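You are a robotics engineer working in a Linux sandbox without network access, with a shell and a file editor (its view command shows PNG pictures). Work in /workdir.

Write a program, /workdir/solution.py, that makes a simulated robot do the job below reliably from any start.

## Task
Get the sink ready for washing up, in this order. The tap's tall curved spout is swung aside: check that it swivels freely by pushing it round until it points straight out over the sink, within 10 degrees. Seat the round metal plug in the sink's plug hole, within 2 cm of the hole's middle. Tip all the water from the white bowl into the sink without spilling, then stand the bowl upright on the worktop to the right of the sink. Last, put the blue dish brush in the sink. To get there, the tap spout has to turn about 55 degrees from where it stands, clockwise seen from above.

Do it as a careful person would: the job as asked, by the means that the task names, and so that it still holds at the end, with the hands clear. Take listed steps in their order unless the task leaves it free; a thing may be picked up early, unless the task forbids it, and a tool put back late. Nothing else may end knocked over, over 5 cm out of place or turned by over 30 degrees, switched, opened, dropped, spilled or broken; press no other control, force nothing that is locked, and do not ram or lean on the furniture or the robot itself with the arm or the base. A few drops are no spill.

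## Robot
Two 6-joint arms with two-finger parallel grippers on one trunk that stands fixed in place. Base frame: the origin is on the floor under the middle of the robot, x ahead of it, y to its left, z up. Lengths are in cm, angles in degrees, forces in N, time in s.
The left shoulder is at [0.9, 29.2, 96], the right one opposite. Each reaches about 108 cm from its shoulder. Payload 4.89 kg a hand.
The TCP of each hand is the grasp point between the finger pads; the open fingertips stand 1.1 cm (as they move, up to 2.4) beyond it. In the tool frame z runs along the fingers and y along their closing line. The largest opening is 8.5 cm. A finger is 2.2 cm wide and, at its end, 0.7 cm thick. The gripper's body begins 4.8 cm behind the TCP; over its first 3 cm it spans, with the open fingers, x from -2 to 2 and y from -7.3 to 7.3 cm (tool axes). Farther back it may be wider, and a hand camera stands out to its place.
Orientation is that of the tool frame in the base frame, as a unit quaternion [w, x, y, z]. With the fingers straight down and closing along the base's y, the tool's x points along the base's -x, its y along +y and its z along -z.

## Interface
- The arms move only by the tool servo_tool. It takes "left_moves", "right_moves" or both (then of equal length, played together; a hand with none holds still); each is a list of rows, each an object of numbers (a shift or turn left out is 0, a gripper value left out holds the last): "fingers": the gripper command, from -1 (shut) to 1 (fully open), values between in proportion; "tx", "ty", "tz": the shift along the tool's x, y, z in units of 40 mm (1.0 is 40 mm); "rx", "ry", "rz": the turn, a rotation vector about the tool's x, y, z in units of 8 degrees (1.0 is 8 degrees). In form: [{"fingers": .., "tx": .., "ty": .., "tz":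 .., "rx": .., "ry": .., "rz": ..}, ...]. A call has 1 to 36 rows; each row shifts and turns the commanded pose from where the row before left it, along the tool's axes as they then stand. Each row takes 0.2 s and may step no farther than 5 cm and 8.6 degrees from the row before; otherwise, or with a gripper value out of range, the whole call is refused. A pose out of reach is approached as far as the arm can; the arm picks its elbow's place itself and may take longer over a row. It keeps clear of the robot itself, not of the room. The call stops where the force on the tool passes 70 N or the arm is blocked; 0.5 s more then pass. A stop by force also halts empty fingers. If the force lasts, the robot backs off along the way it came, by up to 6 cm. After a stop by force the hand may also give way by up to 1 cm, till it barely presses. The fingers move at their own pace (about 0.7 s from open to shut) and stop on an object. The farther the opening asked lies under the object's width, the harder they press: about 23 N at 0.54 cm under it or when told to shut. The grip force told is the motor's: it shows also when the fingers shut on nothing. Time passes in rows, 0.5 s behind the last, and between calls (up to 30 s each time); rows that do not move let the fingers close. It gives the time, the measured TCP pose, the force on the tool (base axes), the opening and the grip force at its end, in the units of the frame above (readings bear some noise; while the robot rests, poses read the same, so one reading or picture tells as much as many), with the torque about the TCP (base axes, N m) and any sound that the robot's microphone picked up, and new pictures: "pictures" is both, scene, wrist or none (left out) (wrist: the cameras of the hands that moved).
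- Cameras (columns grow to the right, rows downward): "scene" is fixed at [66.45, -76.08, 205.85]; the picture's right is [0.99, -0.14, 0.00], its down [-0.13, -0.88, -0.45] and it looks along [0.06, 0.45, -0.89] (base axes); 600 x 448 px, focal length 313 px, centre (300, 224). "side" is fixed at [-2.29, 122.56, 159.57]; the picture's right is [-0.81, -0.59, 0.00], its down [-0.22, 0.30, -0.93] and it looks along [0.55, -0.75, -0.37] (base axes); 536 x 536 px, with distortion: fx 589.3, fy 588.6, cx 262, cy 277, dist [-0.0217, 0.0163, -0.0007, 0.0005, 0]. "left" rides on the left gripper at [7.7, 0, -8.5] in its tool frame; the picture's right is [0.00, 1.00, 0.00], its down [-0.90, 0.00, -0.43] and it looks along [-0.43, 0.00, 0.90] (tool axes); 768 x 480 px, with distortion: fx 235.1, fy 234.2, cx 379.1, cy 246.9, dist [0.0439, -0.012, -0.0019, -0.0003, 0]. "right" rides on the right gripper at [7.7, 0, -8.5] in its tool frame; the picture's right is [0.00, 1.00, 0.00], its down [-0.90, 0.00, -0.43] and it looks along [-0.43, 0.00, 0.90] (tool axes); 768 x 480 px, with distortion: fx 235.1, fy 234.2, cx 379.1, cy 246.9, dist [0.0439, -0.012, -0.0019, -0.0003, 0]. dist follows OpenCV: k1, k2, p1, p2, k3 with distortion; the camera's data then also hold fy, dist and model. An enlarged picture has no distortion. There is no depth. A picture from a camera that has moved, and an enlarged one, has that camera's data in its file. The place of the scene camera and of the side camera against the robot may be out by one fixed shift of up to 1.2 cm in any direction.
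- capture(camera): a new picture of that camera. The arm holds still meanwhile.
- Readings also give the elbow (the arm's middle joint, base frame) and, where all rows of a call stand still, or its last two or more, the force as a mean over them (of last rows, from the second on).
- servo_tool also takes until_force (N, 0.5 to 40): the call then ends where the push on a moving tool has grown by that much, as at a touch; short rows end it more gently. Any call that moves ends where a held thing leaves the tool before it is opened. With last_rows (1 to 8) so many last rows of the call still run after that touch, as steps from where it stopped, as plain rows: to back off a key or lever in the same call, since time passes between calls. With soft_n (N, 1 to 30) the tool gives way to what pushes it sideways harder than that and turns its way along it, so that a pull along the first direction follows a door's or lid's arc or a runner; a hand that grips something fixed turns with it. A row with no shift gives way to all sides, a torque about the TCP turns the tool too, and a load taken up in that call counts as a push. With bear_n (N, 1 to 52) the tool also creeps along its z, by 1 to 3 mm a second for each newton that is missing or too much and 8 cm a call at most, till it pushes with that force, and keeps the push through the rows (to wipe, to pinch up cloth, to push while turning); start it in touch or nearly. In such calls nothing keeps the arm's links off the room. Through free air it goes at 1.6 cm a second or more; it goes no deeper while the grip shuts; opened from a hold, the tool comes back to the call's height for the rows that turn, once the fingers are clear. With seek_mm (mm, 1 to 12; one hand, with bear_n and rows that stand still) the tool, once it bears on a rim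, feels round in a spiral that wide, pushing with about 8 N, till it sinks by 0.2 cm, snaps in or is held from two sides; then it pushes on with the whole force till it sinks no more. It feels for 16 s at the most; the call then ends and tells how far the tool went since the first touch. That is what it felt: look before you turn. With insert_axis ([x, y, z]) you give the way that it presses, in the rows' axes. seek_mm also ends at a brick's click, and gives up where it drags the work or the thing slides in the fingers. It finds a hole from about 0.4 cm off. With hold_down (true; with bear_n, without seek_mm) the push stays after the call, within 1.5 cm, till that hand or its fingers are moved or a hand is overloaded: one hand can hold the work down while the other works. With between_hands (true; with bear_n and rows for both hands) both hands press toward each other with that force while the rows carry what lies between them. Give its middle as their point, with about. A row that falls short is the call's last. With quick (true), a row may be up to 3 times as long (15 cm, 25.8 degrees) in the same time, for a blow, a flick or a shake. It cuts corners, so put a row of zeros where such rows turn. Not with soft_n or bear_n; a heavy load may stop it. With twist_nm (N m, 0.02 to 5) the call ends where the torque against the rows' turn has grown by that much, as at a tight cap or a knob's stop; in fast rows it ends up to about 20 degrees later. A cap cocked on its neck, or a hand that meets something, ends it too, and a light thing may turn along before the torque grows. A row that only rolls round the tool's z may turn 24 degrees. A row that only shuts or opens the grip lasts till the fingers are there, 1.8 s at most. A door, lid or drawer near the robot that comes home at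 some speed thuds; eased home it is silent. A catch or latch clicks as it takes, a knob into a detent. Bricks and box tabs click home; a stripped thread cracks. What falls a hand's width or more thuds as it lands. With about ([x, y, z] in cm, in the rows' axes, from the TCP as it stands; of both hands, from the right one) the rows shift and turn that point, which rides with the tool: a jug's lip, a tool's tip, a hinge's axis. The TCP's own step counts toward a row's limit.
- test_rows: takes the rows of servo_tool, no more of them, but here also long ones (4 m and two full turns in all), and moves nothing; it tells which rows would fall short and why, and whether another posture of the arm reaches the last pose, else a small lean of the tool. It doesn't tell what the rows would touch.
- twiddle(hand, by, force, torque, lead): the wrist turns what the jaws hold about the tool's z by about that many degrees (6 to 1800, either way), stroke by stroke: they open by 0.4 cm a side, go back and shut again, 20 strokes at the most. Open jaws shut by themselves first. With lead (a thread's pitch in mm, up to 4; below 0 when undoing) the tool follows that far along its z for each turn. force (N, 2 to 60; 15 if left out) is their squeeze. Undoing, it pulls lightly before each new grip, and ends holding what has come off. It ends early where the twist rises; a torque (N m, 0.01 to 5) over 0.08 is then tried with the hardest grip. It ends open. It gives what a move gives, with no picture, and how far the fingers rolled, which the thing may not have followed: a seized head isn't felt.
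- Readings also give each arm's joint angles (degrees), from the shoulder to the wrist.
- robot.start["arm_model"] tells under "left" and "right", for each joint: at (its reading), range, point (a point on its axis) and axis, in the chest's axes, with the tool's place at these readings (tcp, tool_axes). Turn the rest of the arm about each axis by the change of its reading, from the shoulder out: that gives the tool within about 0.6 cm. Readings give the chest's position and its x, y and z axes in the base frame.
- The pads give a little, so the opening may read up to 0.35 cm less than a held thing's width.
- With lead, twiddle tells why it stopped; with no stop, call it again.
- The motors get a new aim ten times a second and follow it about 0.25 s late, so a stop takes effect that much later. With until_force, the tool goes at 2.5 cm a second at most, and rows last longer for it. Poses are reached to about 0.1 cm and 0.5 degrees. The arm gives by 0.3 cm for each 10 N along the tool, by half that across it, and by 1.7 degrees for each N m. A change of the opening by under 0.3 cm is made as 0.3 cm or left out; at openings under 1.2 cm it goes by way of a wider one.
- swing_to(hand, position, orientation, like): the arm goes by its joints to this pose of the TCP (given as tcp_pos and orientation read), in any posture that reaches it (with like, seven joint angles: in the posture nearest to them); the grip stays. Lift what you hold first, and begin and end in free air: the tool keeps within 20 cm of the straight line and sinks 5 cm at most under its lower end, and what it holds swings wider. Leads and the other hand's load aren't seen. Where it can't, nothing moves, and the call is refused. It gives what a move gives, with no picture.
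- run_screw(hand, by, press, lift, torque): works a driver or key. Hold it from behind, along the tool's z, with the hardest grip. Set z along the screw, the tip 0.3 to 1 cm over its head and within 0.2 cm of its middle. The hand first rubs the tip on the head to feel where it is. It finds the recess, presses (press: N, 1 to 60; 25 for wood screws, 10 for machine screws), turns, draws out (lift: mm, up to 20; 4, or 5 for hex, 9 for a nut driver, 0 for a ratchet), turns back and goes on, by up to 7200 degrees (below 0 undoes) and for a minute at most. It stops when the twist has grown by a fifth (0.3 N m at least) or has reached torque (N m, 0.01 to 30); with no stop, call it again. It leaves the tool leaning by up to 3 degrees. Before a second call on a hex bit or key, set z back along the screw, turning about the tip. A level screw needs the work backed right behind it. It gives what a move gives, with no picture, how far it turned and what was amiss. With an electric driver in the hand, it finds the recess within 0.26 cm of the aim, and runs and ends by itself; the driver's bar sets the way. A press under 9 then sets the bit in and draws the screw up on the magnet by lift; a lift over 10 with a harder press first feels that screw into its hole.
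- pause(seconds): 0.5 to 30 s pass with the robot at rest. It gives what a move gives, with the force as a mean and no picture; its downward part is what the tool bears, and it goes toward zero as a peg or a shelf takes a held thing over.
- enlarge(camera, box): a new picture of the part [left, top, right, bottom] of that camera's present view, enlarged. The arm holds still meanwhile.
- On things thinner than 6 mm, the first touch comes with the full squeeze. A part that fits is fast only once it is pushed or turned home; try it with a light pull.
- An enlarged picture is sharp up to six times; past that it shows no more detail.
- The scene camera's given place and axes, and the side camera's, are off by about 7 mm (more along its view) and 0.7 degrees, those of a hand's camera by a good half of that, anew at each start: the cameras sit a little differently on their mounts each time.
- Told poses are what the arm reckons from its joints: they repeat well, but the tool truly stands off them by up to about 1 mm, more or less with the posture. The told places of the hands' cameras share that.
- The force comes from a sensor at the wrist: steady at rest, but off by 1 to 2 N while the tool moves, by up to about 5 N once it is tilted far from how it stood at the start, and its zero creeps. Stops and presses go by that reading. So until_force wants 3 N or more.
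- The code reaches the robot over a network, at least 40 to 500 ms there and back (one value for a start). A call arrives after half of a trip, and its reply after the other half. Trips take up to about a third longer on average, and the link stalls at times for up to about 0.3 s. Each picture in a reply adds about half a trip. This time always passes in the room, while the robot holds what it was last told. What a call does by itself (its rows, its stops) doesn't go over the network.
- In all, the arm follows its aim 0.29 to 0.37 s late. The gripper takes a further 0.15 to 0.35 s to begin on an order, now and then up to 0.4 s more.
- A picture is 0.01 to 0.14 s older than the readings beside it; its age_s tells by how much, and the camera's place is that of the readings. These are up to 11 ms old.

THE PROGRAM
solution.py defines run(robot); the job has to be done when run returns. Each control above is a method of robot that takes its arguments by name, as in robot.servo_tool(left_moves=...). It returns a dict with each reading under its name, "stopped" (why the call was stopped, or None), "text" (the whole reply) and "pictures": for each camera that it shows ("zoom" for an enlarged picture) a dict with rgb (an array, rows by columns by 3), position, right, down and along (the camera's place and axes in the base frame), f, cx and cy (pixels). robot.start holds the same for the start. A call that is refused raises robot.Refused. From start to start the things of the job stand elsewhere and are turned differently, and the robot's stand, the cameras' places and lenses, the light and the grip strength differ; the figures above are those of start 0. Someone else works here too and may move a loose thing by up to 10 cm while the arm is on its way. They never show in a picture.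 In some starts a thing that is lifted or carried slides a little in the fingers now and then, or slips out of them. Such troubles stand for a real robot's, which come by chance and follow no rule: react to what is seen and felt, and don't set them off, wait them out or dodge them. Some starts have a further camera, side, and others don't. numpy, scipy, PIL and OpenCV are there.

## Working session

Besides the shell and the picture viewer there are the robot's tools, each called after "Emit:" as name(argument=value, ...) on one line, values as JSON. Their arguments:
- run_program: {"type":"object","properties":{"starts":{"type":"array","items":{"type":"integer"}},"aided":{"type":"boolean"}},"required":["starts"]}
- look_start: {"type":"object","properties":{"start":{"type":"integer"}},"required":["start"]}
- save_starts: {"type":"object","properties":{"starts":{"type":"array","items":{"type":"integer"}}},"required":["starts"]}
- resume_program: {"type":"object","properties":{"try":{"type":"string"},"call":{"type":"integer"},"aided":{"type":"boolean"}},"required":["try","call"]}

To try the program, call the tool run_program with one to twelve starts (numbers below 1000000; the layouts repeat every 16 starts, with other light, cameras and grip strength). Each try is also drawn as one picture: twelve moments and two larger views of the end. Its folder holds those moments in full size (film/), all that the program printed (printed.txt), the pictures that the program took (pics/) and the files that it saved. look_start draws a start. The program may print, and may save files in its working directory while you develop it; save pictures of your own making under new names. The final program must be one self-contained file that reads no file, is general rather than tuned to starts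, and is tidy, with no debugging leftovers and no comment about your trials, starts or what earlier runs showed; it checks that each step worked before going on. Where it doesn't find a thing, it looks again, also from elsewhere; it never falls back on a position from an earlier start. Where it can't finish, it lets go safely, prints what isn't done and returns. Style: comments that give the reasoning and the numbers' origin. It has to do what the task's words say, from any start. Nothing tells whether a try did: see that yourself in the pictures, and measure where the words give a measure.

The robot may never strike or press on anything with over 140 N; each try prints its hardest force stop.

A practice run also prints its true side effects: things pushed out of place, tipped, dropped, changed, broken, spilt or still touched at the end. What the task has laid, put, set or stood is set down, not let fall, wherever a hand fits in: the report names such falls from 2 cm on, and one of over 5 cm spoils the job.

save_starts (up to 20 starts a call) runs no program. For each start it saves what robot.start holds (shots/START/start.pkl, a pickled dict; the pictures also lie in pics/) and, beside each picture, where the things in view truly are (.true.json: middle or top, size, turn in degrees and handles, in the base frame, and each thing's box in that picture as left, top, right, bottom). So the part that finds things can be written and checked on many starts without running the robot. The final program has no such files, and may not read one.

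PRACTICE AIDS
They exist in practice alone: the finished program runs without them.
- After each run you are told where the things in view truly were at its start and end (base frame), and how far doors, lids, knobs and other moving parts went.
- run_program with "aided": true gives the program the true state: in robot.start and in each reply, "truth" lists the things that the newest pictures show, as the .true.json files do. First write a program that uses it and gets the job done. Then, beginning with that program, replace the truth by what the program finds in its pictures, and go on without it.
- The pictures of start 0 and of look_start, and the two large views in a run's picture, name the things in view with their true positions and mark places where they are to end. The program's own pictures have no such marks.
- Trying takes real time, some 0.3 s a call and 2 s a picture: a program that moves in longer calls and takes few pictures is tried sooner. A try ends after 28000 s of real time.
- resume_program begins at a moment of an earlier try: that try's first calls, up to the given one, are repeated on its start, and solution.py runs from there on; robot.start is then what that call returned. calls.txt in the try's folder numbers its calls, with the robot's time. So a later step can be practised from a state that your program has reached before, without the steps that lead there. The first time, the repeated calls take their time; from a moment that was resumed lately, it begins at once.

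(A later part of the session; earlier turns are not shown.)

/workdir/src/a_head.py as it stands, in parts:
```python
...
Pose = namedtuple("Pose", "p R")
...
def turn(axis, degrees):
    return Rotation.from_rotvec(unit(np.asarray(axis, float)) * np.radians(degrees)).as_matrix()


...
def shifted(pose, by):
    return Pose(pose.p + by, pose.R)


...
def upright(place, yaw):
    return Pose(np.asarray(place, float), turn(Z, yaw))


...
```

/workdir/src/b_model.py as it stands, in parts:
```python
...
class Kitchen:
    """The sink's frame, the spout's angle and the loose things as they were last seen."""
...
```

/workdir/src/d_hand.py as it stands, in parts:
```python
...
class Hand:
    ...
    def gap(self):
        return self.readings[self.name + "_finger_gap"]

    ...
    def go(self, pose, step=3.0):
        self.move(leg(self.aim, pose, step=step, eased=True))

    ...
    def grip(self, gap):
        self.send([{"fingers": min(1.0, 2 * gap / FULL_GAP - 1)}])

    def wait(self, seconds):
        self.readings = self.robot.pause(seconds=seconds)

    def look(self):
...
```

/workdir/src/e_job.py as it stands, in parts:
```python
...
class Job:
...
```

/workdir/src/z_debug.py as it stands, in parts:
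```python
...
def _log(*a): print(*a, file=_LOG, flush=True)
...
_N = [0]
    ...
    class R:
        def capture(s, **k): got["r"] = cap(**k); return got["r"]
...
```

```bash
cd /workdir && cat src/e_job.py src/z_debug.py
```

```text
# --------------------------------------------------------------------------------------------
# The three things that are carried
# --------------------------------------------------------------------------------------------

def plug_hold(lean):
    """The pads round the knob, whose middle lies 0.85 cm from their tips: that leaves the tips
    0.5 cm over the disc. The tool leans in the plane of the pads, which keeps the plug level."""
    R = tool_axes(0, lean, 0)
    return Pose(KNOB_H * Z - (tip_reach(2 * KNOB_R) - 0.85) * R[:, 2], R)


def brush_hold(yaw, lean, x=-3.5):
    """Across the thick part of the handle, with the tips 0.7 cm over the ground."""
    R = tool_axes(yaw, lean, yaw)
    tips = np.array([x, 0, 0.7 + 0.6 * abs(np.sin(np.radians(lean)))])
    return Pose(tips - tip_reach(2.3) * R[:, 2], R)


def bowl_hold(side):
    """Astride the wall at the bowl's -x, with the camera to one side or the other.

    Pinched at the rim, the full bowl droops. So the pads go 32 degrees down the wall's arc
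    (radius 8.45, about r 1.05, h 8.8) and lie nearly along it; the rim then bears on a finger's
    root, and the bowl stays level."""
    z, x = np.sin(np.radians(37)) * X - np.cos(np.radians(37)) * Z, -side * Y
    wall = (8.8 - 8.45 * np.sin(np.radians(32))) * Z - (1.05 + 8.45 * np.cos(np.radians(32))) * X
    return Pose(wall - 0.5 * z, np.array([x, np.cross(z, x), z]).T)


def plug_solids(frame):
    return [Solid(frame.p, frame.p, PLUG_R, 0.8), Solid(frame.p, frame.p, KNOB_R, 2.7)]


def bowl_solids(frame):
    return [Solid(frame.p, frame.p, BOWL_R, BOWL_H)]


def brush_solids(frame):
    tail, middle, head = (frame.p + x * frame.R[:, 0] for x in (-11.5, -2.0, BRUSH_HEAD_X))
    return [Solid(tail, middle, 1.2, 2.8), Solid(middle, head, 1.0, 3.9),
            Solid(head, head, 2.7, 3.9)]


# round: it looks the same from all sides; hover: how far back along the fingers the last look is
# taken; open_gap: with which the fingers come and go; held: the gaps that tell that it is held.
Thing = namedtuple("Thing", "name find find_sunk solids balls holds round hover open_gap held")

PLUG = Thing("plug", find_plug, find_sunk_plug, plug_solids, plug_balls(),
             [plug_hold(lean) for lean in (0, 10, -10, 18, -18, 26, 34, 40)],
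             True, 8.0, 4.4, (1.3, 2.5))
BOWL = Thing("bowl", find_bowl, None, bowl_solids, bowl_balls(),
             [bowl_hold(side) for side in (1, -1)], True, 10.0, 4.5, (0.4, 3.0))
BRUSH = Thing("brush", find_brush, find_brush, brush_solids, brush_balls(),
              [brush_hold(yaw, lean) for lean in (0, 12, -12, 24, -24) for yaw in (0, 180)],
              False, 10.0, 5.0, (1.1, 3.0))

LIFT = 4.0       # how far a thing is lifted straight up, and from how high it is felt down

Way = namedtuple("Way", "hand hold start goal room")


def turned(place, step=15):
    """A round thing at this place, turned every way."""
    return [upright(place, yaw) for yaw in range(0, 360, step)]


# --------------------------------------------------------------------------------------------
# The job
# --------------------------------------------------------------------------------------------

class Job:
    def __init__(self, robot):
        self.left, self.right = Hand(robot, "left"), Hand(robot, "right")
        self.kitchen = None
        self.seen = {}           # each thing's frame, as long as it is known
        self.clutter = None
        self.hole = None
        self.busy = None         # the hand that is out over the worktop

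    # ---- moving about ----

    def parked(self, hand):
        """At the height and reach that the hands start with, out at the arm's own side."""
        return Pose(np.array([35.0, -56.0 * hand.arm.side, 126.0]), tool_axes(0))

    def park(self):
        hand, self.busy = self.busy, None
        if hand is not None:
            hand.move(route(self.kitchen, hand, self.parked(hand)))

    def travel(self, hand, goal, **how):
        if self.busy is not hand:
            self.park()
            self.busy = hand
        hand.move(route(self.kitchen, hand, goal, **how))

    def slack(self, hand, poses, gap, **how):
        return self.kitchen.slack(hand.arm, through(poses, step=5.0), gap, **how)

    def look_from(self, hand, u, v, w, yaw=0.0, lean=10.0):
        self.travel(hand, Pose(self.kitchen.at(u, v, w), tool_axes(yaw, lean, yaw)))
        return hand.look()

    # ---- finding ----

    def survey(self):
        """Finds the sink, and then what stands to the right of it."""
        for hand in (self.left, self.right):
            hand.grip(FULL_GAP)
        self.right.go(self.parked(self.right), step=4.0)
        self.busy = self.left
        # 37 cm over a worktop, the wide lens takes in all of it that the arms reach.
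        for x, y in ((62.0, 20.0), (55.0, 0.0), (55.0, 40.0)):
            self.left.go(Pose(np.array([x, y, USUAL_TOP + 37]), tool_axes(0, 8, 0)), step=4.0)
            view = self.left.look()
            frame = find_sink(view)
            if frame is not None:
                break
        else:
            raise Trouble("the sink isn't in sight")
        self.kitchen = Kitchen(frame)
        # Till it is measured, the spout may be anywhere that it can swing.
        self.kitchen.spout = list(range(-60, 61, 15))
        for thing in (BOWL, PLUG, BRUSH):
            self.spot(thing, view)
        self.spot_bottle(view)

    def spot_bottle(self, view):
        bottle = find_bottle(view, self.kitchen.places()[0])
        if bottle is not None:
            self.kitchen.solids["bottle"] = [Solid(bottle.p, bottle.p, BOTTLE_R + 0.5, BOTTLE_H)]

    def note(self, thing, frame):
        self.seen[thing.name] = frame
        self.kitchen.solids[thing.name] = [] if frame is None else thing.solids(frame)
        return frame

    def spot(self, thing, view, near=None, within=np.inf):
        """Seeks the thing in this view, and notes where it is if it shows."""
        worktop, floor = self.kitchen.places(near, within)
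        frame = thing.find(view, worktop)
        if frame is None and thing.find_sunk:
            frame = thing.find_sunk(view, self.kitchen.floor_in_sight(view.camera.p, floor))
        return frame and self.note(thing, frame)

    def survey_right(self):
        view = self.look_from(self.right, -27, -50, 39, lean=12)
        self.spot_bottle(view)
        self.clutter = find_clutter(view, self.kitchen.places(self.kitchen.at(-8, -50), 40)[0])
        return view

    def where(self, thing):
        """Where the thing was last seen; if that isn't known, it is sought."""
        if self.seen.get(thing.name) is not None:
            return self.seen[thing.name]
        stations = [(self.left, -22, 0, 30), (self.right, -27, -50, 39), (self.left, -27, 45, 37),
                    (self.right, -18, -30, 32), (self.right, -18, -66, 32),
                    (self.left, -22, -20, 30), (self.left, -18, 62, 32)]
        for hand, u, v, w in sorted(stations, key=lambda station: station[0] is not self.busy):
            frame = self.spot(thing, self.look_from(hand, u, v, w))
            if frame is not None:
                return frame
        raise Trouble(f"the {thing.name} isn't to be found")

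    # ---- picking and placing ----

    def grasp_room(self, hand, thing, frame, hold):
        """The slack of coming to the thing at this frame, and of leaving it there."""
        grasp = compose(frame, hold)
        hover = backed(grasp, thing.hover)
        room = self.slack(hand, [hover, grasp], thing.open_gap, ignore=[thing.name], landing=True)
        if room < TIGHT:
            return room
        return min(room, self.slack(hand, [over_rim(self.kitchen, hover), hover], FULL_GAP))

    def load_room(self, hand, thing, frame, hold):
        """The slack of lifting the thing from this frame, or of lowering it there."""
        grasp = compose(frame, hold)
        above = shifted(grasp, LIFT * Z)
        return self.slack(hand, [over_rim(self.kitchen, above), above, grasp], thing.held[1],
                          load=carried(thing.balls, hold), ignore=[thing.name], landing=True)

    def best_frame(self, hand, thing, frames, hold, lying=False):
        """The first of the frames that is roomy, else the roomiest, and its slack."""
        if thing.round:
            # The wrist is least twisted, and the reach longest, with the hand facing outward.
            frames = sorted(frames, key=lambda frame: abs(wrap(
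                bearing(frame.R[:, 0]) - hand.arm.outward(frame.p))))
        best, most = None, -np.inf
        for frame in frames:
            room = self.grasp_room(hand, thing, frame, hold)
            if room > most and not lying:
                room = min(room, self.load_room(hand, thing, frame, hold))
            if room > most:
                best, most = frame, room
            if most >= ROOMY:
                break
        return best, min(most, ROOMY)

    def best_way(self, hand, thing, frame, goals, holds=None):
        """How this hand best takes the thing from its frame to one of the goals, or None."""
        starts = turned(frame.p) if thing.round else [frame]
        best, needed = None, TIGHT
        for hold in holds or thing.holds:
            start, room = self.best_frame(hand, thing, starts, hold, lying=True)
            if room > needed:
                goal, goal_room = self.best_frame(hand, thing, goals, hold)
                if min(room, goal_room) > needed:
                    best = Way(hand, hold, start, goal, min(room, goal_room))
                    needed = best.room + 0.7     # later holds lean more, so have to be worth it
        return best

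    def holding(self, hand, thing):
        return thing.held[0] < hand.gap() < thing.held[1]

    def pick(self, thing, way):
        """Takes the thing and lifts it."""
        hand, start = way.hand, way.start
        self.travel(hand, backed(compose(start, way.hold), thing.hover))
        # It may have been moved meanwhile, by up to 10 cm.
        frame = self.spot(thing, hand.look(), start.p, 14.0)
        if frame is None:
            self.note(thing, None)
            raise Upset(f"the {thing.name} isn't where it was")
        frame = Pose(frame.p, start.R) if thing.round else frame
        if np.linalg.norm(frame.p - start.p) > 1.5 or frame.R[:, 0] @ start.R[:, 0] < 0.99:
            raise Upset(f"the {thing.name} has been moved")
        grasp = compose(frame, way.hold)
        hand.grip(thing.open_gap)
        hand.go(backed(grasp, thing.hover - 3.0))
        try:
            if hand.feel(backed(grasp, 1.5), 5.0, 0.4) or hand.feel(grasp, 5.0, 0.2):
                # A touch just short of the grasp is the ground, or the plug's disc.
                if np.linalg.norm(hand.aim.p - grasp.p) > 0.9:
                    raise Upset(f"the fingers met something on the way to the {thing.name}")
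                hand.go(shifted(hand.aim, 0.3 * Z))
            hand.grip(0.0)
            if not self.holding(hand, thing):
                raise Upset(f"the fingers missed the {thing.name}")
        except Upset:
            self.let_go(hand, thing)
            raise
        self.note(thing, None)
        hand.thing, hand.load = thing, carried(thing.balls, way.hold)
        hand.go(shifted(hand.aim, LIFT * Z), step=0.8)

    def carry(self, hand, goal, **how):
        self.travel(hand, goal, **how)
        if not self.holding(hand, hand.thing):
            raise Upset(f"the {hand.thing.name} slipped out of the fingers")

    def place(self, thing, way, goal, **how):
        """Sets the thing down by touch, leaves it and tells where it then is seen."""
        hand, pose = way.hand, compose(goal, way.hold)
        self.carry(hand, shifted(pose, LIFT * Z), **how)
        if not (hand.feel(shifted(pose, 1.0 * Z), 5.0, 0.35)
                or hand.feel(shifted(pose, -2.0 * Z), 5.0, 0.2)):
            raise Upset(f"the {thing.name} met no ground")
        self.let_go(hand, thing)
        return self.spot(thing, hand.look(), goal.p, 14.0)

    def let_go(self, hand, thing):
        hand.grip(thing.open_gap)
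        hand.thing = hand.load = None
        self.note(thing, None)
        hand.follow(leg(hand.aim, backed(hand.aim, thing.hover), step=1.5, eased=True))
        hand.grip(FULL_GAP)

    def shift(self, thing, way):
        self.pick(thing, way)
        return self.place(thing, way, way.goal, step=3.0)

    def recover(self):
        """Empties the hand that is out: what it still holds is set down right below."""
        hand = self.busy
        if hand is None or hand.thing is None:
            return
        if self.holding(hand, hand.thing):
            hand.feel(shifted(hand.aim, -40.0 * Z), 5.0, 0.35)
        self.let_go(hand, hand.thing)

    def insist(self, step):
        """Takes a step till it reports that its outcome is seen to hold."""
        for _ in range(10):
            try:
                if step():
                    return
            except Upset as upset:
                print("Taking it up anew:", upset)
                self.recover()
        raise Trouble("it didn't come right in ten tries")

    def room_at(self, places, apart_from):
        """How far each place is from the clutter, the other things and the worktop's edges."""
        q = self.kitchen.local(places)
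        flange = np.hypot(np.maximum(np.abs(q[:, 0]) - FLANGE_U, 0),
                          np.maximum(np.abs(q[:, 1]) - FLANGE_V, 0))
        return np.min([KDTree(self.clutter).query(places)[0], flange, q[:, 0] - FRONT_U,
                       self.kitchen.distance(places, ["spout", *apart_from])], 0)

    # ---- the spout ----

    def measure_spout(self):
        """From two sides, as from one the spout looks alike at two angles."""
        views = []
        for v, yaw in ((26, -38), (-4, 0), (12, -18)):
            views.append(self.look_from(self.left, -16, v, 31, yaw, 70))
            angle = find_spout(views, self.kitchen) if len(views) > 1 else None
            if angle is not None:
                self.kitchen.spout = [angle]
                return angle
        raise Trouble("the spout isn't in sight")

    def push_pose(self, angle, yaw, way, grip):
        """Shut fingers, nearly level, with their flank against the piece that hangs down.

        They point along `yaw` and push clockwise if `way` is 1. The tube's middle is half a
        finger and its own radius from theirs, and `grip` beyond the TCP."""
        R = tool_axes(yaw, 75, yaw) @ turn(Z, -90 * way)
        return Pose(self.kitchen.spout_end(angle, 23.5) - R @ [-1.1 - SPOUT_TUBE, 0, grip], R)

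    def best_push(self, angle):
        """The push that brings the spout nearest to straight: hand, where it starts, its arc."""
        way, best, least = np.sign(angle), None, np.inf
        for hand, yaw, grip, share in itertools.product(
                (self.right, self.left), range(-60, 61, 5), (0.2, 1.0), (0.0, 0.3, 0.6)):
            angles = np.linspace(angle, share * angle, int(abs(angle) / 2) + 2)
            # The flank has to face the way the tube goes, or the tube slides off it.
            slant = np.abs(self.kitchen.yaw + angles - yaw).max()
            if slant > 45:
                continue
            arc = [self.push_pose(a, yaw, way, grip) for a in angles]
            ready = shifted(arc[0], 3.0 * arc[0].R[:, 0])
            clear = shifted(arc[-1], 3.0 * arc[0].R[:, 0])
            room = self.slack(hand, [backed(ready, 10), ready, *arc[::5], arc[-1], clear,
                                     backed(clear, 10)], 0.0, ignore=["spout"])
            cost = abs(share * angle) + 0.1 * slant + 2 * grip - 2 * min(room, ROOMY)
            if room > TIGHT and cost < least:
                best, least = (hand, ready, arc, clear), cost
        if best is None:
            raise Trouble("the spout is out of reach")
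        return best

    def straighten_spout(self):
        angle = self.measure_spout()
        if abs(angle) < 5.0:             # half of what is allowed; the measure is good to 2
            return True
        hand, ready, arc, clear = self.best_push(angle)
        self.travel(hand, backed(ready, 10))
        hand.grip(0.0)
        hand.go(ready, step=2.0)
        self.kitchen.spout = list(np.linspace(angle, 0, 5))
        # A free spout takes under 1 N; one that resists 15 N is not to be forced.
        stuck = hand.follow(through([hand.aim, *arc], step=0.7), touch=15.0)
        hand.go(shifted(hand.aim, clear.p - arc[-1].p), step=1.5)
        hand.go(backed(hand.aim, 10))
        hand.grip(FULL_GAP)
        if stuck:
            raise Trouble("the spout doesn't swivel freely")
        return False

    # ---- the plug ----

    def look_at_hole(self):
        """From close by, with the hole in the clear between the camera and the fingertips."""
        return self.look_from(self.left, -4, 0, -4, 0, 15)

    def find_hole(self):
        self.hole = find_hole(self.look_at_hole(), self.kitchen)
        return self.hole is not None

    def seat_plug(self):
        plug = self.where(PLUG)
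        if np.linalg.norm(plug.p - self.hole) < 1.0:     # half of what is allowed
            return True
        seats = turned(self.hole)
        way = self.best_way(self.left, PLUG, plug, seats)
        if way is None or way.room < 2.0:
            # Only the left hand reaches the hole, so the right one brings the plug over.
            way = self.relay(PLUG, plug, self.plug_stops(), seats) or way
        if way is None:
            raise Trouble("the plug is out of reach")
        self.shift(PLUG, way)
        return False

    def plug_stops(self):
        """Bare places by the sink's right side, those nearest to the left arm first."""
        places = np.array([self.kitchen.at(u, v) for u in range(-26, 1, 3) for v in range(-33, -50, -3)])
        room = np.minimum(self.room_at(places, ["plug"]), 6.5)
        order = np.argsort(0.1 * np.linalg.norm(places - self.left.arm.base, axis=1) - room)
        return [turned(places[i]) for i in order[:8] if room[i] > PLUG_R + 0.5]

    def relay(self, thing, frame, stops, goals):
        """The best way to a stop from which the left hand can take the thing on to its goal."""
        best, most = None, -np.inf
        for stop in stops:
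            onward = self.best_way(self.left, thing, stop[0], goals)
            if onward is None or onward.room <= most or level_distance(stop[0].p, frame.p) < 3:
                continue
            for hand in (self.right, self.left):
                way = self.best_way(hand, thing, frame, stop)
                if way is not None and min(way.room, onward.room) > most + 0.5:
                    best, most = way, min(way.room, onward.room)
            if most > 2.5:
                break
        return best

    # ---- the bowl ----

    def bowl_stands(self, apart_from):
        """Places to the right of the sink with all of the bowl clear of it, the best first."""
        places = np.array([self.kitchen.at(u, v) for u in range(-22, 8, 3) for v in range(-42, -62, -3)])
        room = np.minimum(self.room_at(places, ["bowl", *apart_from]), BOWL_R + 4)
        order = np.argsort(0.1 * np.linalg.norm(places - self.left.arm.base, axis=1) - room)
        return [places[i] for i in order if room[i] > BOWL_R + 1]

    def brush_rests(self):
        """On the floor of the basin, across it, between the plug and the front wall."""
        return [upright(self.kitchen.at(u, v, -BASIN_DEPTH), self.kitchen.yaw + yaw)
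                for u in (-9.5, -8.0) for v in (0, 4, -4) for yaw in (90, -90)]

    def make_room(self):
        """Sees that the bowl has a place, and that the brush can be fetched once it is there."""
        view = self.survey_right()
        brush = self.spot(BRUSH, view) or self.where(BRUSH)
        bowl = self.seen.get("bowl")
        try:
            for place in self.bowl_stands([])[:6]:
                self.note(BOWL, upright(place, 0))
                way = self.best_way(self.left, BRUSH, brush, self.brush_rests())
                if way is not None and way.room > 2.0:
                    self.stand = place
                    return True
        finally:
            self.note(BOWL, bowl)
        way = self.relay(BRUSH, brush, self.brush_stops(), self.brush_rests())
        if way is None:
            raise Trouble("there is no room for the bowl")
        self.shift(BRUSH, way)
        return False

    def brush_stops(self):
        """On the strip of worktop in front of the sink."""
        u = (FRONT_U - FLANGE_U) / 2 + 0.5
        return [[upright(self.kitchen.at(u, v), self.kitchen.yaw + yaw)]
                for v in (-14, -19) for yaw in (90, -90)]

    def pour_path(self, hold, yaw, u, v, tilts):
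        """The bowl turns about its lip, which points along `yaw` and sinks as the water runs."""
        poses = []
        for tilt in tilts:
            R = turn(Z, self.kitchen.yaw + yaw) @ turn(Y, tilt)
            lip = self.kitchen.at(u, v, 11.5 - 7.0 * tilt / 100.0)
            poses.append(compose(Pose(lip - R @ [BOWL_R, 0, BOWL_H], R), hold))
        return poses

    def best_pour(self):
        best, most = None, TIGHT
        for (hold, yaws), u, v in itertools.product(
                zip(BOWL.holds, ((-90, -80, -100), (90, 80, 100))), (-11.0, -12.0), (5, 0, 8, -4)):
            for yaw in yaws:
                pour = (yaw, u, -v * np.sign(yaw))
                room = self.slack(self.left, self.pour_path(hold, *pour, range(0, 101, 10)), 2.0,
                                  load=carried(BOWL.balls, hold), ignore=["bowl"])
                if room > most + 0.3:
                    best, most = (hold, pour), room
        if best is None:
            raise Trouble("there is no room to tip the bowl")
        return best

    def empty_bowl(self):
        hand = self.left
        hold, pour = self.best_pour()
        way = self.best_way(hand, BOWL, self.where(BOWL), turned(self.stand), [hold])
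        if way is None:
            raise Trouble("the bowl is out of reach")
        self.pick(BOWL, way)
        gently = dict(step=2.0, swing=5.0, anchor=invert(hold).p)
        self.carry(hand, self.pour_path(hold, *pour, [0])[0], **gently)
        hand.look()
        hand.move(through(self.pour_path(hold, *pour, np.arange(0, 100.1, 1.0))))
        hand.wait(3.0)
        hand.move(through(self.pour_path(hold, *pour, np.arange(100, 44, -5))))
        hand.look()
        hand.move(through(self.pour_path(hold, *pour, np.arange(45, -1, -5))))
        bowl = self.place(BOWL, way, way.goal, step=3.0, anchor=invert(hold).p)
        return bowl is not None

    # ---- the brush ----

    def put_brush(self):
        brush = self.where(BRUSH)
        if brush.p[2] < self.kitchen.top - BASIN_DEPTH / 2:
            return True
        way = (self.best_way(self.left, BRUSH, brush, self.brush_rests())
               or self.relay(BRUSH, brush, self.brush_stops(), self.brush_rests()))
        if way is None:
            raise Trouble("the brush is out of reach")
        self.shift(BRUSH, way)
        return False

    def prepare_plug(self):
        self.insist(self.find_hole)
        view = self.survey_right()
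        self.spot(PLUG, view)
        self.spot(BRUSH, view)


def run(robot):
    job = Job(robot)
    try:
        job.survey()
        job.insist(job.straighten_spout)
        job.prepare_plug()
        job.insist(job.seat_plug)
        job.look_at_hole()
        job.insist(job.make_room)
        job.insist(job.empty_bowl)
        job.insist(job.put_brush)
        job.look_at_hole()
    except (Trouble, Upset) as trouble:
        print("Not done:", trouble)
        job.recover()
    job.park()


# ---- debugging (not in the final file) ----
import pickle as _pk, time as _time
np.set_printoptions(precision=2, suppress=True, linewidth=200)
_LOG = open("log.txt", "w")
def _log(*a): print(*a, file=_LOG, flush=True)
def _f(x):
    if isinstance(x, Way): return f"Way({x.hand.name} lean={np.degrees(np.arccos(-x.hold.R[2,2])):.0f} start={_f(x.start)} goal={_f(x.goal)} room={x.room:.1f})"
    if isinstance(x, Pose): return f"<{np.round(x.p,2)} {bearing(x.R[:,0]):.0f}>"
    if isinstance(x, Thing): return x.name
    if isinstance(x, Hand): return x.name
    if isinstance(x, View): return f"view{getattr(x,'n','')}"
    if isinstance(x, float): return f"{x:.2f}"
    if isinstance(x, np.ndarray): return str(np.round(x, 2)) if x.size < 5 else f"array{x.shape}"
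    if isinstance(x, (list, tuple)): return "[" + ",".join(map(_f, x)) + "]" if len(x) < 5 else f"list{len(x)}"
    return str(x)
_Q = []
_search = search
def search(*a, **k):
    r = _search(*a, **k); _Q.append(round(r[1], 2)); return r
def _trace(cls, name, before=False):
    fn = getattr(cls, name) if cls else globals()[name]
    def g(*a, **k):
        args = " ".join(_f(x) for x in a[1 if cls is Job else 0:])
        if before: _log(f"> {name} {args}")
        _Q.clear(); t = _time.process_time()
        r = fn(*a, **k)
        if not before: _log(f"  {name} {args} -> {_f(r)} q={_Q} {_time.process_time()-t:.1f}s")
        return r
    setattr(cls, name, g) if cls else globals().__setitem__(name, g)
for _n in "spot spot_bottle best_way relay best_pour measure_spout find_hole".split(): _trace(Job, _n)
for _n in "straighten_spout seat_plug make_room empty_bowl put_brush pick place recover park".split(): _trace(Job, _n, True)
for _n in "find_sink find_hole".split(): _trace(None, _n)
_N = [0]
_send, _look, _route = Hand.send, Hand.look, route
def _tr(r):
    return " ".join(f"{t['name']}:{t.get('centre')}/{t.get('yaw', t.get('now'))}/{t.get('tilt','')}" for t in r.get("truth") or [] if t["name"] in ("plug", "dish brush", "washing-up bowl", "tap spout"))
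def _s(self, rows, **how):
    aim = self.aim; r = _send(self, rows, **how); l = self.readings; n = self.name; _N[0] += 1; P = self.pose()
    extra = [x for x in l["text"].split("\n") if not x.startswith(("t:", "left", "right", "chest", "truth"))]
    _log(f"    #{_N[0]} t={l['t']:.0f} {n[0]} rows={len(rows)} {how or ''} at={np.round(P.p,1)} e={np.linalg.norm(P.p-aim.p):.2f}/{np.degrees(Rotation.from_matrix(P.R@aim.R.T).magnitude()):.1f} F={l[n+'_ft_force']} gap={self.gap()} gf={l[n+'_gripper_force']}", "SHORT" if r else "", " ".join(extra)[:160])
    return r
def _l(self):
    cap = self.robot.capture; got = {}
    class R:
        def capture(s, **k): got["r"] = cap(**k); return got["r"]
    robot, self.robot = self.robot, R()
    try: v = _look(self)
    finally: self.robot = robot
    _N[0] += 1; v.n = _N[0]
    pic = {k: x for k, x in got["r"]["pictures"][self.name].items() if k != "rgb"}
    _pk.dump(dict(pic=pic, camera=tuple(v.camera), tool=tuple(self.pose()), gap=self.gap(), truth=got["r"].get("truth"), hand=self.name, frame=tuple(_JOB[0].kitchen.frame) if _JOB[0].kitchen else None), open(f"view{v.n:03d}.pkl", "wb"))
    _log(f"    #{v.n} look {self.name} shift={np.median(self.shifts,0) if self.shifts else None} n={len(self.shifts)}", _tr(got["r"]))
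    return v
def route(kitchen, hand, goal, **how):
    t = _time.process_time(); p = _route(kitchen, hand, goal, **how)
    _log(f"    route {hand.name} rows={len(p.p)} slack={kitchen.slack(hand.arm, p, hand.gap(), hand.load):.1f} {_time.process_time()-t:.1f}s")
    return p
_wait = Hand.wait
def _w(self, s): _N[0] += 1; _wait(self, s); _log(f"    #{_N[0]} wait F={self.readings.get(self.name+'_mean force')} gap={self.gap()}")
Hand.send, Hand.look, Hand.wait = _s, _l, _w
_JOB = []
_init = Job.__init__
def _i(self, robot): _init(self, robot); _JOB.append(self)
Job.__init__ = _i
_print = print
def print(*a, **k):
    _print(*a, **k)
    if "file" not in k: _print("!!", *a, file=_LOG, flush=True)
```

```bash
cd /workdir && ls runs && for d in runs/*; do for f in $d/log.txt $d/printed.txt; do [ -f $f ] && echo $f $(grep -o "gap=[0-9.]* gf=[0-9.]*" $f | awk -F'gf=' '$2>8' | tr '\n' ' ' | cut -c1-600); done; done; cat runs/008_start6/calls.txt | sed -n 84,96p | cut -c1-200
```

```text
002_start0
003_start1
004_start1
005_start1
006_start1
007_start16
007_start18
007_start19
007_start21
007_start22
007_start23
007_start24
007_start26
007_start28
007_start30
008_start6
runs/002_start0/printed.txt
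runs/003_start1/printed.txt
runs/004_start1/printed.txt gap=1.24 gf=34.5 gap=1.24 gf=33.8 gap=1.19 gf=33.9 gap=1.59 gf=33.4 gap=1.59 gf=33.6 gap=1.59 gf=33.5 gap=1.59 gf=33.3 gap=1.59 gf=34.1
runs/005_start1/printed.txt gap=1.57 gf=32.0 gap=1.84 gf=33.7 gap=2.0 gf=33.5 gap=1.84 gf=29.5 gap=1.35 gf=31.7 gap=1.59 gf=29.7 gap=1.76 gf=28.2 gap=1.76 gf=28.3 gap=1.57 gf=30.0 gap=1.49 gf=30.8 gap=1.67 gf=28.4 gap=1.81 gf=28.1 gap=1.81 gf=27.9 gap=1.65 gf=29.8 gap=1.43 gf=30.2 gap=1.67 gf=28.5 gap=1.67 gf=28.5 gap=1.67 gf=29.0 gap=1.67 gf=28.1 gap=1.81 gf=28.3 gap=1.81 gf=28.6 gap=1.81 gf=28.3 gap=1.81 gf=28.7 gap=1.81 gf=28.2
runs/006_start1/printed.txt gap=0.0 gf=20.6 gap=0.0 gf=21.4 gap=0.0 gf=20.9 gap=0.0 gf=21.7 gap=0.0 gf=20.7 gap=0.0 gf=21.1 gap=0.0 gf=20.7 gap=0.0 gf=20.8 gap=0.0 gf=21.6 gap=0.0 gf=20.5 gap=0.0 gf=21.3 gap=0.0 gf=21.0 gap=1.76 gf=28.9 gap=1.84 gf=28.2 gap=1.84 gf=28.2 gap=1.89 gf=27.9 gap=1.89 gf=29.1 gap=1.89 gf=28.5 gap=1.89 gf=27.9 gap=1.89 gf=28.6 gap=1.89 gf=28.2 gap=1.89 gf=29.2 gap=1.89 gf=28.5 gap=1.84 gf=28.1 gap=1.84 gf=28.3 gap=1.84 gf=28.1 gap=1.84 gf=28.4 gap=1.84 gf=28.3 gap=1.84 gf=28.4 gap=1.84 gf=28.3 gap=1.84 gf=28.5 gap=1.84 gf=28.9 gap=1.84 gf=28.0 gap=1.84 gf=28.5 gap=1.81 gf=28.8 gap=1.76 gf=28.8
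runs/007_start16/printed.txt
runs/007_start18/printed.txt
runs/007_start19/printed.txt
runs/007_start21/printed.txt
runs/007_start22/printed.txt
runs/007_start23/printed.txt
runs/007_start24/printed.txt
runs/007_start26/printed.txt
runs/007_start28/printed.txt
runs/007_start30/printed.txt
runs/008_start6/log.txt gap=0.0 gf=17.0 gap=0.0 gf=16.6 gap=0.0 gf=12.9 gap=0.0 gf=17.1 gap=0.0 gf=17.3 gap=2.09 gf=21.0 gap=2.09 gf=20.8 gap=2.09 gf=20.9 gap=2.09 gf=20.8 gap=2.09 gf=21.3 gap=2.01 gf=20.8 gap=2.01 gf=21.7 gap=2.01 gf=20.1 gap=2.01 gf=21.0 gap=2.01 gf=21.0 gap=2.43 gf=20.9 gap=2.43 gf=20.9 gap=2.43 gf=20.8 gap=2.43 gf=20.6 gap=2.43 gf=21.4 gap=1.79 gf=16.2 gap=2.85 gf=12.9 gap=3.27 gf=17.1 gap=3.31 gf=16.9
runs/008_start6/printed.txt
84 246.8 s servo_tool
85 246.9 s capture
86 248.6 s servo_tool
87 249.8 s servo_tool
88 253.5 s servo_tool
89 256.0 s servo_tool
90 257.5 s servo_tool
91 260.0 s servo_tool
92 266.7 s servo_tool
93 273.4 s servo_tool
94 275.6 s servo_tool
95 278.7 s servo_tool
96 280.1 s servo_tool
```

```bash
cd /workdir && cat explib.py | head -120; cat exp4.py | head -80; cat tools.py
```

```text
import numpy as np, cv2, pickle
from scipy.spatial.transform import Rotation as Rot

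def quat_R(q): return Rot.from_quat([q[1],q[2],q[3],q[0]]).as_matrix()
def R_quat(R):
    x,y,z,w=Rot.from_matrix(R).as_quat(); return [float(w),float(x),float(y),float(z)]
def rot(axis,deg):
    a=np.asarray(axis,float); return Rot.from_rotvec(a/np.linalg.norm(a)*np.radians(deg)).as_matrix()
DOWN=np.array([[-1.,0,0],[0,1,0],[0,0,-1]])
X,Y,Z=np.eye(3)
def tool(yaw=0,tilt=0,toward=0):
    t=np.radians(toward)
    return rot([np.sin(t),-np.cos(t),0],tilt)@rot(Z,yaw)@DOWN

class Kin:
    def __init__(s,start,hand):
        m=start['arm_model'][hand]; C=np.array(start['chest axes']).T; c=np.array(start['chest position'])
        k=[0,1,3,4,5,6]; s.k=k
        s.at=np.array(m['at'])[k]; s.range=np.array(m['range'])[k]
        s.pt=np.array(m['point'])[k]@C.T+c; ax=np.array(m['axis'])[k]@C.T; s.ax=ax/np.linalg.norm(ax,axis=1)[:,None]
        s.tcp=C@np.array(m['tcp'])+c; s.R=C@np.array(m['tool_axes']).T
    def fk(s,q):
        R=np.eye(3); t=np.zeros(3); P=[];A=[]
        for i in range(6):
            P.append(R@s.pt[i]+t); A.append(R@s.ax[i])
            Ri=cv2.Rodrigues(s.ax[i]*np.radians(q[i]-s.at[i]))[0]
            t=t+R@(s.pt[i]-Ri@s.pt[i]); R=R@Ri
        return R@s.tcp+t,R@s.R,np.array(P),np.array(A)
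    def ik(s,p,R,q,n=60):
        q=np.array(q,float)
        for _ in range(n):
            pp,RR,P,A=s.fk(q)
            e=np.r_[p-pp,30*cv2.Rodrigues(R@RR.T)[0].ravel()]
            if np.linalg.norm(e)<0.02: return q,True
            J=np.vstack([np.cross(A,pp-P).T,30*A.T])
            dq=np.degrees(J.T@np.linalg.solve(J@J.T+0.5*np.eye(6),e))
            dq*=min(1,15/np.abs(dq).max())
            q=np.clip(q+dq,s.range[:,0],s.range[:,1])
        return q,False

class Bot:
    def __init__(s,robot):
        s.r=robot; s.last=robot.start; s.n=0
    def pose(s,h): return np.array(s.last[h+'_tcp_pos'],float),quat_R(s.last[h+'_orientation'])
    def rows(s,p0,R0,p,R,step=4.,turn=8.):
        rv=Rot.from_matrix(R0.T@R).as_rotvec()
        n=int(max(1,np.ceil(np.linalg.norm(p-p0)/step),np.ceil(np.degrees(np.linalg.norm(rv))/turn)))
        out=[];Rc=R0
        for i in range(n):
            d=Rc.T@(p-p0)/n/4; r=np.degrees(rv)/n/8
            out.append(dict(tx=float(d[0]),ty=float(d[1]),tz=float(d[2]),rx=float(r[0]),ry=float(r[1]),rz=float(r[2])))
            Rc=Rc@Rot.from_rotvec(rv/n).as_matrix()
        return out
    def go(s,h,p,R=None,step=4.,turn=8.,fingers=None,show=True,**kw):
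        p0,R0=s.pose(h); p=np.array(p,float); R=R0 if R is None else R
        rows=s.rows(p0,R0,p,R,step,turn)
        if fingers is not None: rows[0]['fingers']=fingers
        for i in range(0,len(rows),36):
            s.last=s.r.servo_tool(**{h+'_moves':rows[i:i+36]},**kw)
            if s.last['stopped']: break
        if show: s.show(h,p,R)
        return s.last
    def show(s,h,p=None,R=None):
        l=s.last; pp,RR=s.pose(h)
        e='' if p is None else f"err {np.round(pp-p,2)} {np.round(np.degrees(Rot.from_matrix(RR@R.T).as_rotvec()),1)}"
        print(f"t={l['t']:.1f} {h} {pp} {e} F={l[h+'_ft_force']} T={l[h+'_torque']} gap={l[h+'_finger_gap']} gf={l[h+'_gripper_force']} q={l[h+'_joint angles']} stop={l['stopped']}")
    def grip(s,h,v,n=1):
        s.last=s.r.servo_tool(**{h+'_moves':[dict(fingers=v)]*n}); s.show(h); return s.last
    def cap(s,c):
        r=s.r.capture(camera=c); return r['pictures'][c]
    def zoom(s,c,pic,P,half):
        u=project(pic,np.array([P],float))[0]; H,W=pic['rgb'].shape[:2]
        box=[int(max(0,u[0]-half)),int(max(0,u[1]-half)),int(min(W,u[0]+half)),int(min(H,u[1]+half))]
        r=s.r.enlarge(camera=c,box=box); z=r['pictures']['zoom']
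        print('zoom',box,{k:(v if k!='rgb' else v.shape) for k,v in z.items()}); return z

def project(pic,P):
    d=np.asarray(P,float)-pic['position']
    z=d@pic['along']; x=d@pic['right']/z; y=d@pic['down']/z
    if pic.get('dist') is not None:
        k1,k2,p1,p2,k3=pic['dist']; r2=x*x+y*y; g=1+k1*r2+k2*r2*r2+k3*r2**3
        x,y=x*g+2*p1*x*y+p2*(r2+2*x*x),y*g+p1*(r2+2*y*y)+2*p2*x*y
    return np.stack([pic['f']*x+pic['cx'],pic.get('fy',pic['f'])*y+pic['cy']],-1)
class Hand:
    def __init__(s,robot,name):
        s.robot=robot; s.name=name; s.last=robot.start; s.aim=s.pose()
    def pose(s):
        w,x,y,z=s.last[s.name+'_orientation']
        return Pose(np.array(s.last[s.name+'_tcp_pos'],float),Rotation.from_quat([x,y,z,w]).as_matrix())
    def send(s,rows,**kw):
        s.last=s.robot.servo_tool(**{s.name+'_moves':rows},**kw)
        if s.last['stopped']: s.aim=s.pose(); print('STOP',s.last['stopped'])
        return s.last['stopped']
    def follow(s,path,**kw):
        for i in range(1,len(path.p),36):
            rows=[]
            for p,R in zip(path.p[i:i+36],path.R[i:i+36]):
                v=np.r_[s.aim.R.T@(p-s.aim.p)/4,Rotation.from_matrix(s.aim.R.T@R).as_rotvec(degrees=True)/8]
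                rows.append(dict(zip(('tx','ty','tz','rx','ry','rz'),map(float,v)))); s.aim=Pose(p,R)
            if s.send(rows,**kw): return True
    def go(s,pose,until=None,**how):
        how.setdefault('eased',True); how.setdefault('step',4.); how.setdefault('swing',8.)
        r=s.follow(leg(s.aim,pose,**how),**({'until_force':until} if until else {})); s.show(); return r
    def grip(s,gap): s.send([dict(fingers=gap/4.26-1)]); s.show()
    def pause(s,t): s.last=s.robot.pause(seconds=t); s.show()
    def show(s):
        l=s.last;h=s.name;P=s.pose()
        extra=[x for x in l['text'].split('\n') if not x.startswith(('t:','left_','right_','chest','truth'))]
        print(f"t={l['t']:.1f} {h} {P.p} e={np.round(P.p-s.aim.p,2)} {np.round(Rotation.from_matrix(P.R@s.aim.R.T).as_rotvec(degrees=True),1)} F={l.get(h+'_mean force',l[h+'_ft_force'])} T={l[h+'_torque']} gap={l[h+'_finger_gap']} gf={l[h+'_gripper_force']}",extra or '')
def tr(robot,name,cam='scene'):
    r=robot.capture(camera=cam)
    for t in r['truth']:
        if t['name']==name:
            print('   TRUTH',{k:v for k,v in t.items() if k not in('box','name','size','axis','moves','pivot','shut_open')}); return t
def bowl_hold(g,side,psi=32,al=37):
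    gv=heading(g); a=np.radians(al); z=-np.cos(a)*Z-np.sin(a)*gv; x=side*np.cross(Z,gv); R=np.array([x,np.cross(z,x),z]).T
    return Pose((1.05+8.45*np.cos(np.radians(psi)))*gv+(8.8-8.45*np.sin(np.radians(psi)))*Z-0.5*z,R)
def run(robot):
    L=Hand(robot,'left'); R=Hand(robot,'right')
    T={t['name']:t for t in robot.start['truth']}
    k=Kitchen(upright(np.array(T['kitchen sink plug hole']['top'])+17*Z,0))
    L.go(Pose(np.array([35,55,125.]),tool_axes(0)))
    # spout
    az=22; Rp=tool_axes(az,75,az)@turn(Z,-90); off=np.array([-2.2,0,1.0])
    P=lambda a: Pose(k.spout_end(a,23.5)-Rp@off,Rp)
    R.grip(0)
    pre=shifted(P(55),3*Rp[:,0])
    R.go(backed(pre,20)); R.go(pre); R.pause(.5)
    robot.capture(camera='right')
    R.go(P(55),step=.5); tr(robot,'tap spout')
    for a0,a1 in ((55,40),(40,20),(20,2),(2,-3)):
        R.follow(through([P(a) for a in np.linspace(a0,a1,int(a0-a1)//2+1)]),until_force=20); R.show(); tr(robot,'tap spout')
    robot.capture(camera='right')
    R.go(shifted(R.aim,3*Rp[:,0])); R.go(backed(R.aim,20)); tr(robot,'tap spout')
    R.go(Pose(np.array([35,-60,125.]),tool_axes(0)))
    # bowl
    c=np.array(T['washing-up bowl']['centre']); c[2]=91
    hold=bowl_hold(180,1); anchor=invert(hold).p
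    G=compose(upright(c,15),hold)
    L.grip(4.5); L.go(backed(G,10)); L.go(G,step=2); L.pause(.5); L.grip(0)
    L.go(shifted(G,3*Z),step=.6); L.pause(.5); tr(robot,'washing-up bowl')
    dv=heading(270)
    def pour(th):
        Rb=turn(np.cross(Z,dv),th)@turn(Z,270)
        return compose(Pose(k.at(-11,5,11.5-6*min(th,105)/105)-Rb@np.array([BOWL_R,0,BOWL_H]),Rb),hold)
    L.go(pour(0),anchor=anchor,step=2,swing=5); L.pause(.5); tr(robot,'washing-up bowl'); robot.capture(camera='left')
    for th in range(0,110,10):
        L.follow(through([pour(a) for a in np.linspace(th,th+10,6)])); L.show(); L.pause(2); tr(robot,'washing-up bowl','side')
        if th%20==0: robot.capture(camera='left')
    L.follow(through([pour(a) for a in np.linspace(110,0,23)])); L.pause(1); tr(robot,'washing-up bowl'); robot.capture(camera='left')
    L.go(shifted(G,3*Z),anchor=anchor,step=2,swing=5); L.pause(.5)
    L.go(shifted(G,-1*Z),step=.3,until=4,eased=False); L.grip(4.5); L.go(backed(G,12)); tr(robot,'washing-up bowl')
    L.grip(8.5); L.go(Pose(k.at(-22,0,32),tool_axes(0))); robot.capture(camera='left')
import pickle, json, numpy as np
def load(s): return pickle.load(open(f'shots/{s}/start.pkl','rb'))
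def truth(s):
    out={}
    for c in ['left','right','side','scene']:
        try: d=json.load(open(f'shots/{s}/pics/000_{c}.true.json'))
        except FileNotFoundError: continue
        for t in d['things']: out[t['name']]=t
    return out
import cv2
def lp(path):
    path=path[:-4] if path.endswith('.png') else path
    d=json.load(open(path+'.json'))
    p={k:(np.array(v) if isinstance(v,list) else v) for k,v in d.items()}
    p['rgb']=cv2.imread(path+'.png')[:,:,::-1].copy(); return p
def plane_view(pic,o,u,v,ur,vr,res,grid=None):
    from explib import project
    U,V=np.meshgrid(np.arange(ur[0],ur[1],res),np.arange(vr[1],vr[0],-res))
    P=np.array(o,float)+U[...,None]*np.array(u,float)+V[...,None]*np.array(v,float)
    px=project(pic,P).astype(np.float32)
    im=cv2.remap(pic['rgb'],px[...,0],px[...,1],cv2.INTER_CUBIC)[:,:,::-1].copy()
    if grid:
        for a in np.arange(np.ceil(ur[0]/grid)*grid,ur[1],grid):
            c=int(round((a-ur[0])/res)); im[::4,c]=(0,255,0); cv2.putText(im,f'{a:g}',(c+2,12),0,0.4,(0,255,255),1)
        for a in np.arange(np.ceil(vr[0]/grid)*grid,vr[1],grid):
            c=int(round((vr[1]-a)/res)); 
            if c<im.shape[0]: im[c,::4]=(0,255,0); cv2.putText(im,f'{a:g}',(2,c-2),0,0.4,(0,255,255),1)
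    return im
```

```bash
cd /workdir && cat build.py && cat > xb.py <<'EOF'
# builds solution.py = src + debug + an experiment file that redefines run
import sys
parts=['src/a_head.py','src/b_model.py','src/c_vision.py','src/d_hand.py','src/e_job.py','src/z_debug.py','x_lib.py',sys.argv[1]]
open('solution.py','w').write('\n\n'.join(open(p).read().rstrip('\n')+'\n' for p in parts))
EOF
cat > x_lib.py <<'EOF'
def tr(robot,name='washing-up bowl',cam='scene'):
    r=robot.capture(camera=cam); _N[0]+=1
    for t in r['truth']:
        if t['name']==name:
            _log('   TRUTH',{k:v for k,v in t.items() if k not in('box','name','size','axis','moves','pivot','shut_open')}); return t
def ft(h):
    l=h.readings; _log('      T=',l[h.name+'_torque'],'F=',l.get(h.name+'_mean force',l[h.name+'_ft_force']),'gap',h.gap(),'gf',l[h.name+'_gripper_force'])
EOF
cat > x6.py <<'EOF'
def run(robot):
    _log(list(robot.start.keys()))
    job=Job(robot); job.kitchen=Kitchen(upright([92.3,20,91],0)); h=job.left
    tr(robot); h.wait(0.5); ft(h)
    h.grip(0); h.wait(1); ft(h); tr(robot); h.look()
    for i in range(4):
        h.go(shifted(h.aim,1.0*Z),step=0.4); h.wait(.5); ft(h); tr(robot)
    h.look(); robot.capture(camera='side') if 'side' in robot.start['pictures'] else None
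    ax=h.aim.R[:,0]
    for i in range(3):
        h.go(Pose(h.aim.p,turn(ax,5)@h.aim.R)); h.wait(.5); ft(h); tr(robot)
    h.look()
    for i in range(2):
        h.go(shifted(h.aim,6*Z),step=2); h.go(shifted(h.aim,-6*Z),step=2); h.wait(.5); ft(h); tr(robot)
    h.wait(10); ft(h); tr(robot); h.look()
EOF
python3 xb.py x6.py
```

```text
import sys
parts=['a_head','b_model','c_vision','d_hand','e_job']
s='\n\n'.join(open(f'src/{n}.py').read().strip('\n')+'\n' for n in parts)
if 'final' not in sys.argv: s+=open('src/z_debug.py').read()
open('solution.py','w').write(s); compile(s,'solution.py','exec'); print(len(s.split('\n')),'lines')
```

Emit:
resume_program(try="008_start6", call=89, aided=true)

```text
start 6: the program ran to its end; ended at 302 s after 40 calls; force stops 0; side effects: suds bowl is still touched; picture: runs/009_start6/film.png
truly, at the start (base frame, cm): tap spout middle [108.3, 13.6, 118.2], turned to 55.0 degrees (shut 0.0, open 60.0); plug middle [83.9, -24.5, 92.3], turned 97.0 degrees; kitchen sink plug hole top [92.3, 20.0, 74.0], turned -90.0 degrees; washing-up bowl middle [75.4, 69.8, 95.2], turned 9.0 degrees; sink bowl middle [89.5, 20.0, 75.2], turned -90.0 degrees; right worktop top [88.8, -47.3, 91.0], turned -90.0 degrees; dish brush middle [73.6, -39.7, 93.0], turned 13.0 degrees; sink bowl inside top [89.3, 20.0, 74.0], turned -90.0 degrees
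truly, at the end (base frame, cm): tap spout middle [105.0, 20.1, 118.2], turned to -1.0 degrees (shut 0.0, open 60.0); plug middle [92.3, 20.6, 75.3], turned -157.0 degrees; kitchen sink plug hole top [92.3, 20.0, 74.0], turned -90.0 degrees; washing-up bowl middle [75.4, 69.6, 97.2], turned 8.0 degrees; sink bowl middle [89.5, 20.0, 75.2], turned -90.0 degrees; right worktop top [88.8, -47.3, 91.0], turned -90.0 degrees; dish brush middle [62.3, 6.6, 93.0], turned 89.0 degrees; sink bowl inside top [89.3, 20.0, 74.0], turned -90.0 degrees; egg middle [76.6, 105.9, 93.6], turned -81.0 degrees; egg middle [72.4, 107.7, 93.6], turned 156.0 degrees; side plate middle [75.0, 108.0, 92.0], turned 180.0 degrees
truly, parts that move: tap spout turns from 0 (shut) to 60 (open) degrees: 55 at the start, -1 to 55 on the way, -1 at the end; tap lever turns from 0 (shut) to 40 (open) degrees: -0 at the start, -0 to -0 on the way, -0 at the end; top drawer slides from 0 (shut) to 475 (open) mm: 0 at the start, 0 to 0 on the way, 0 at the end; second drawer slides from 0 (shut) to 475 (open) mm: 0 at the start, 0 to 0 on the way, 0 at the end
```

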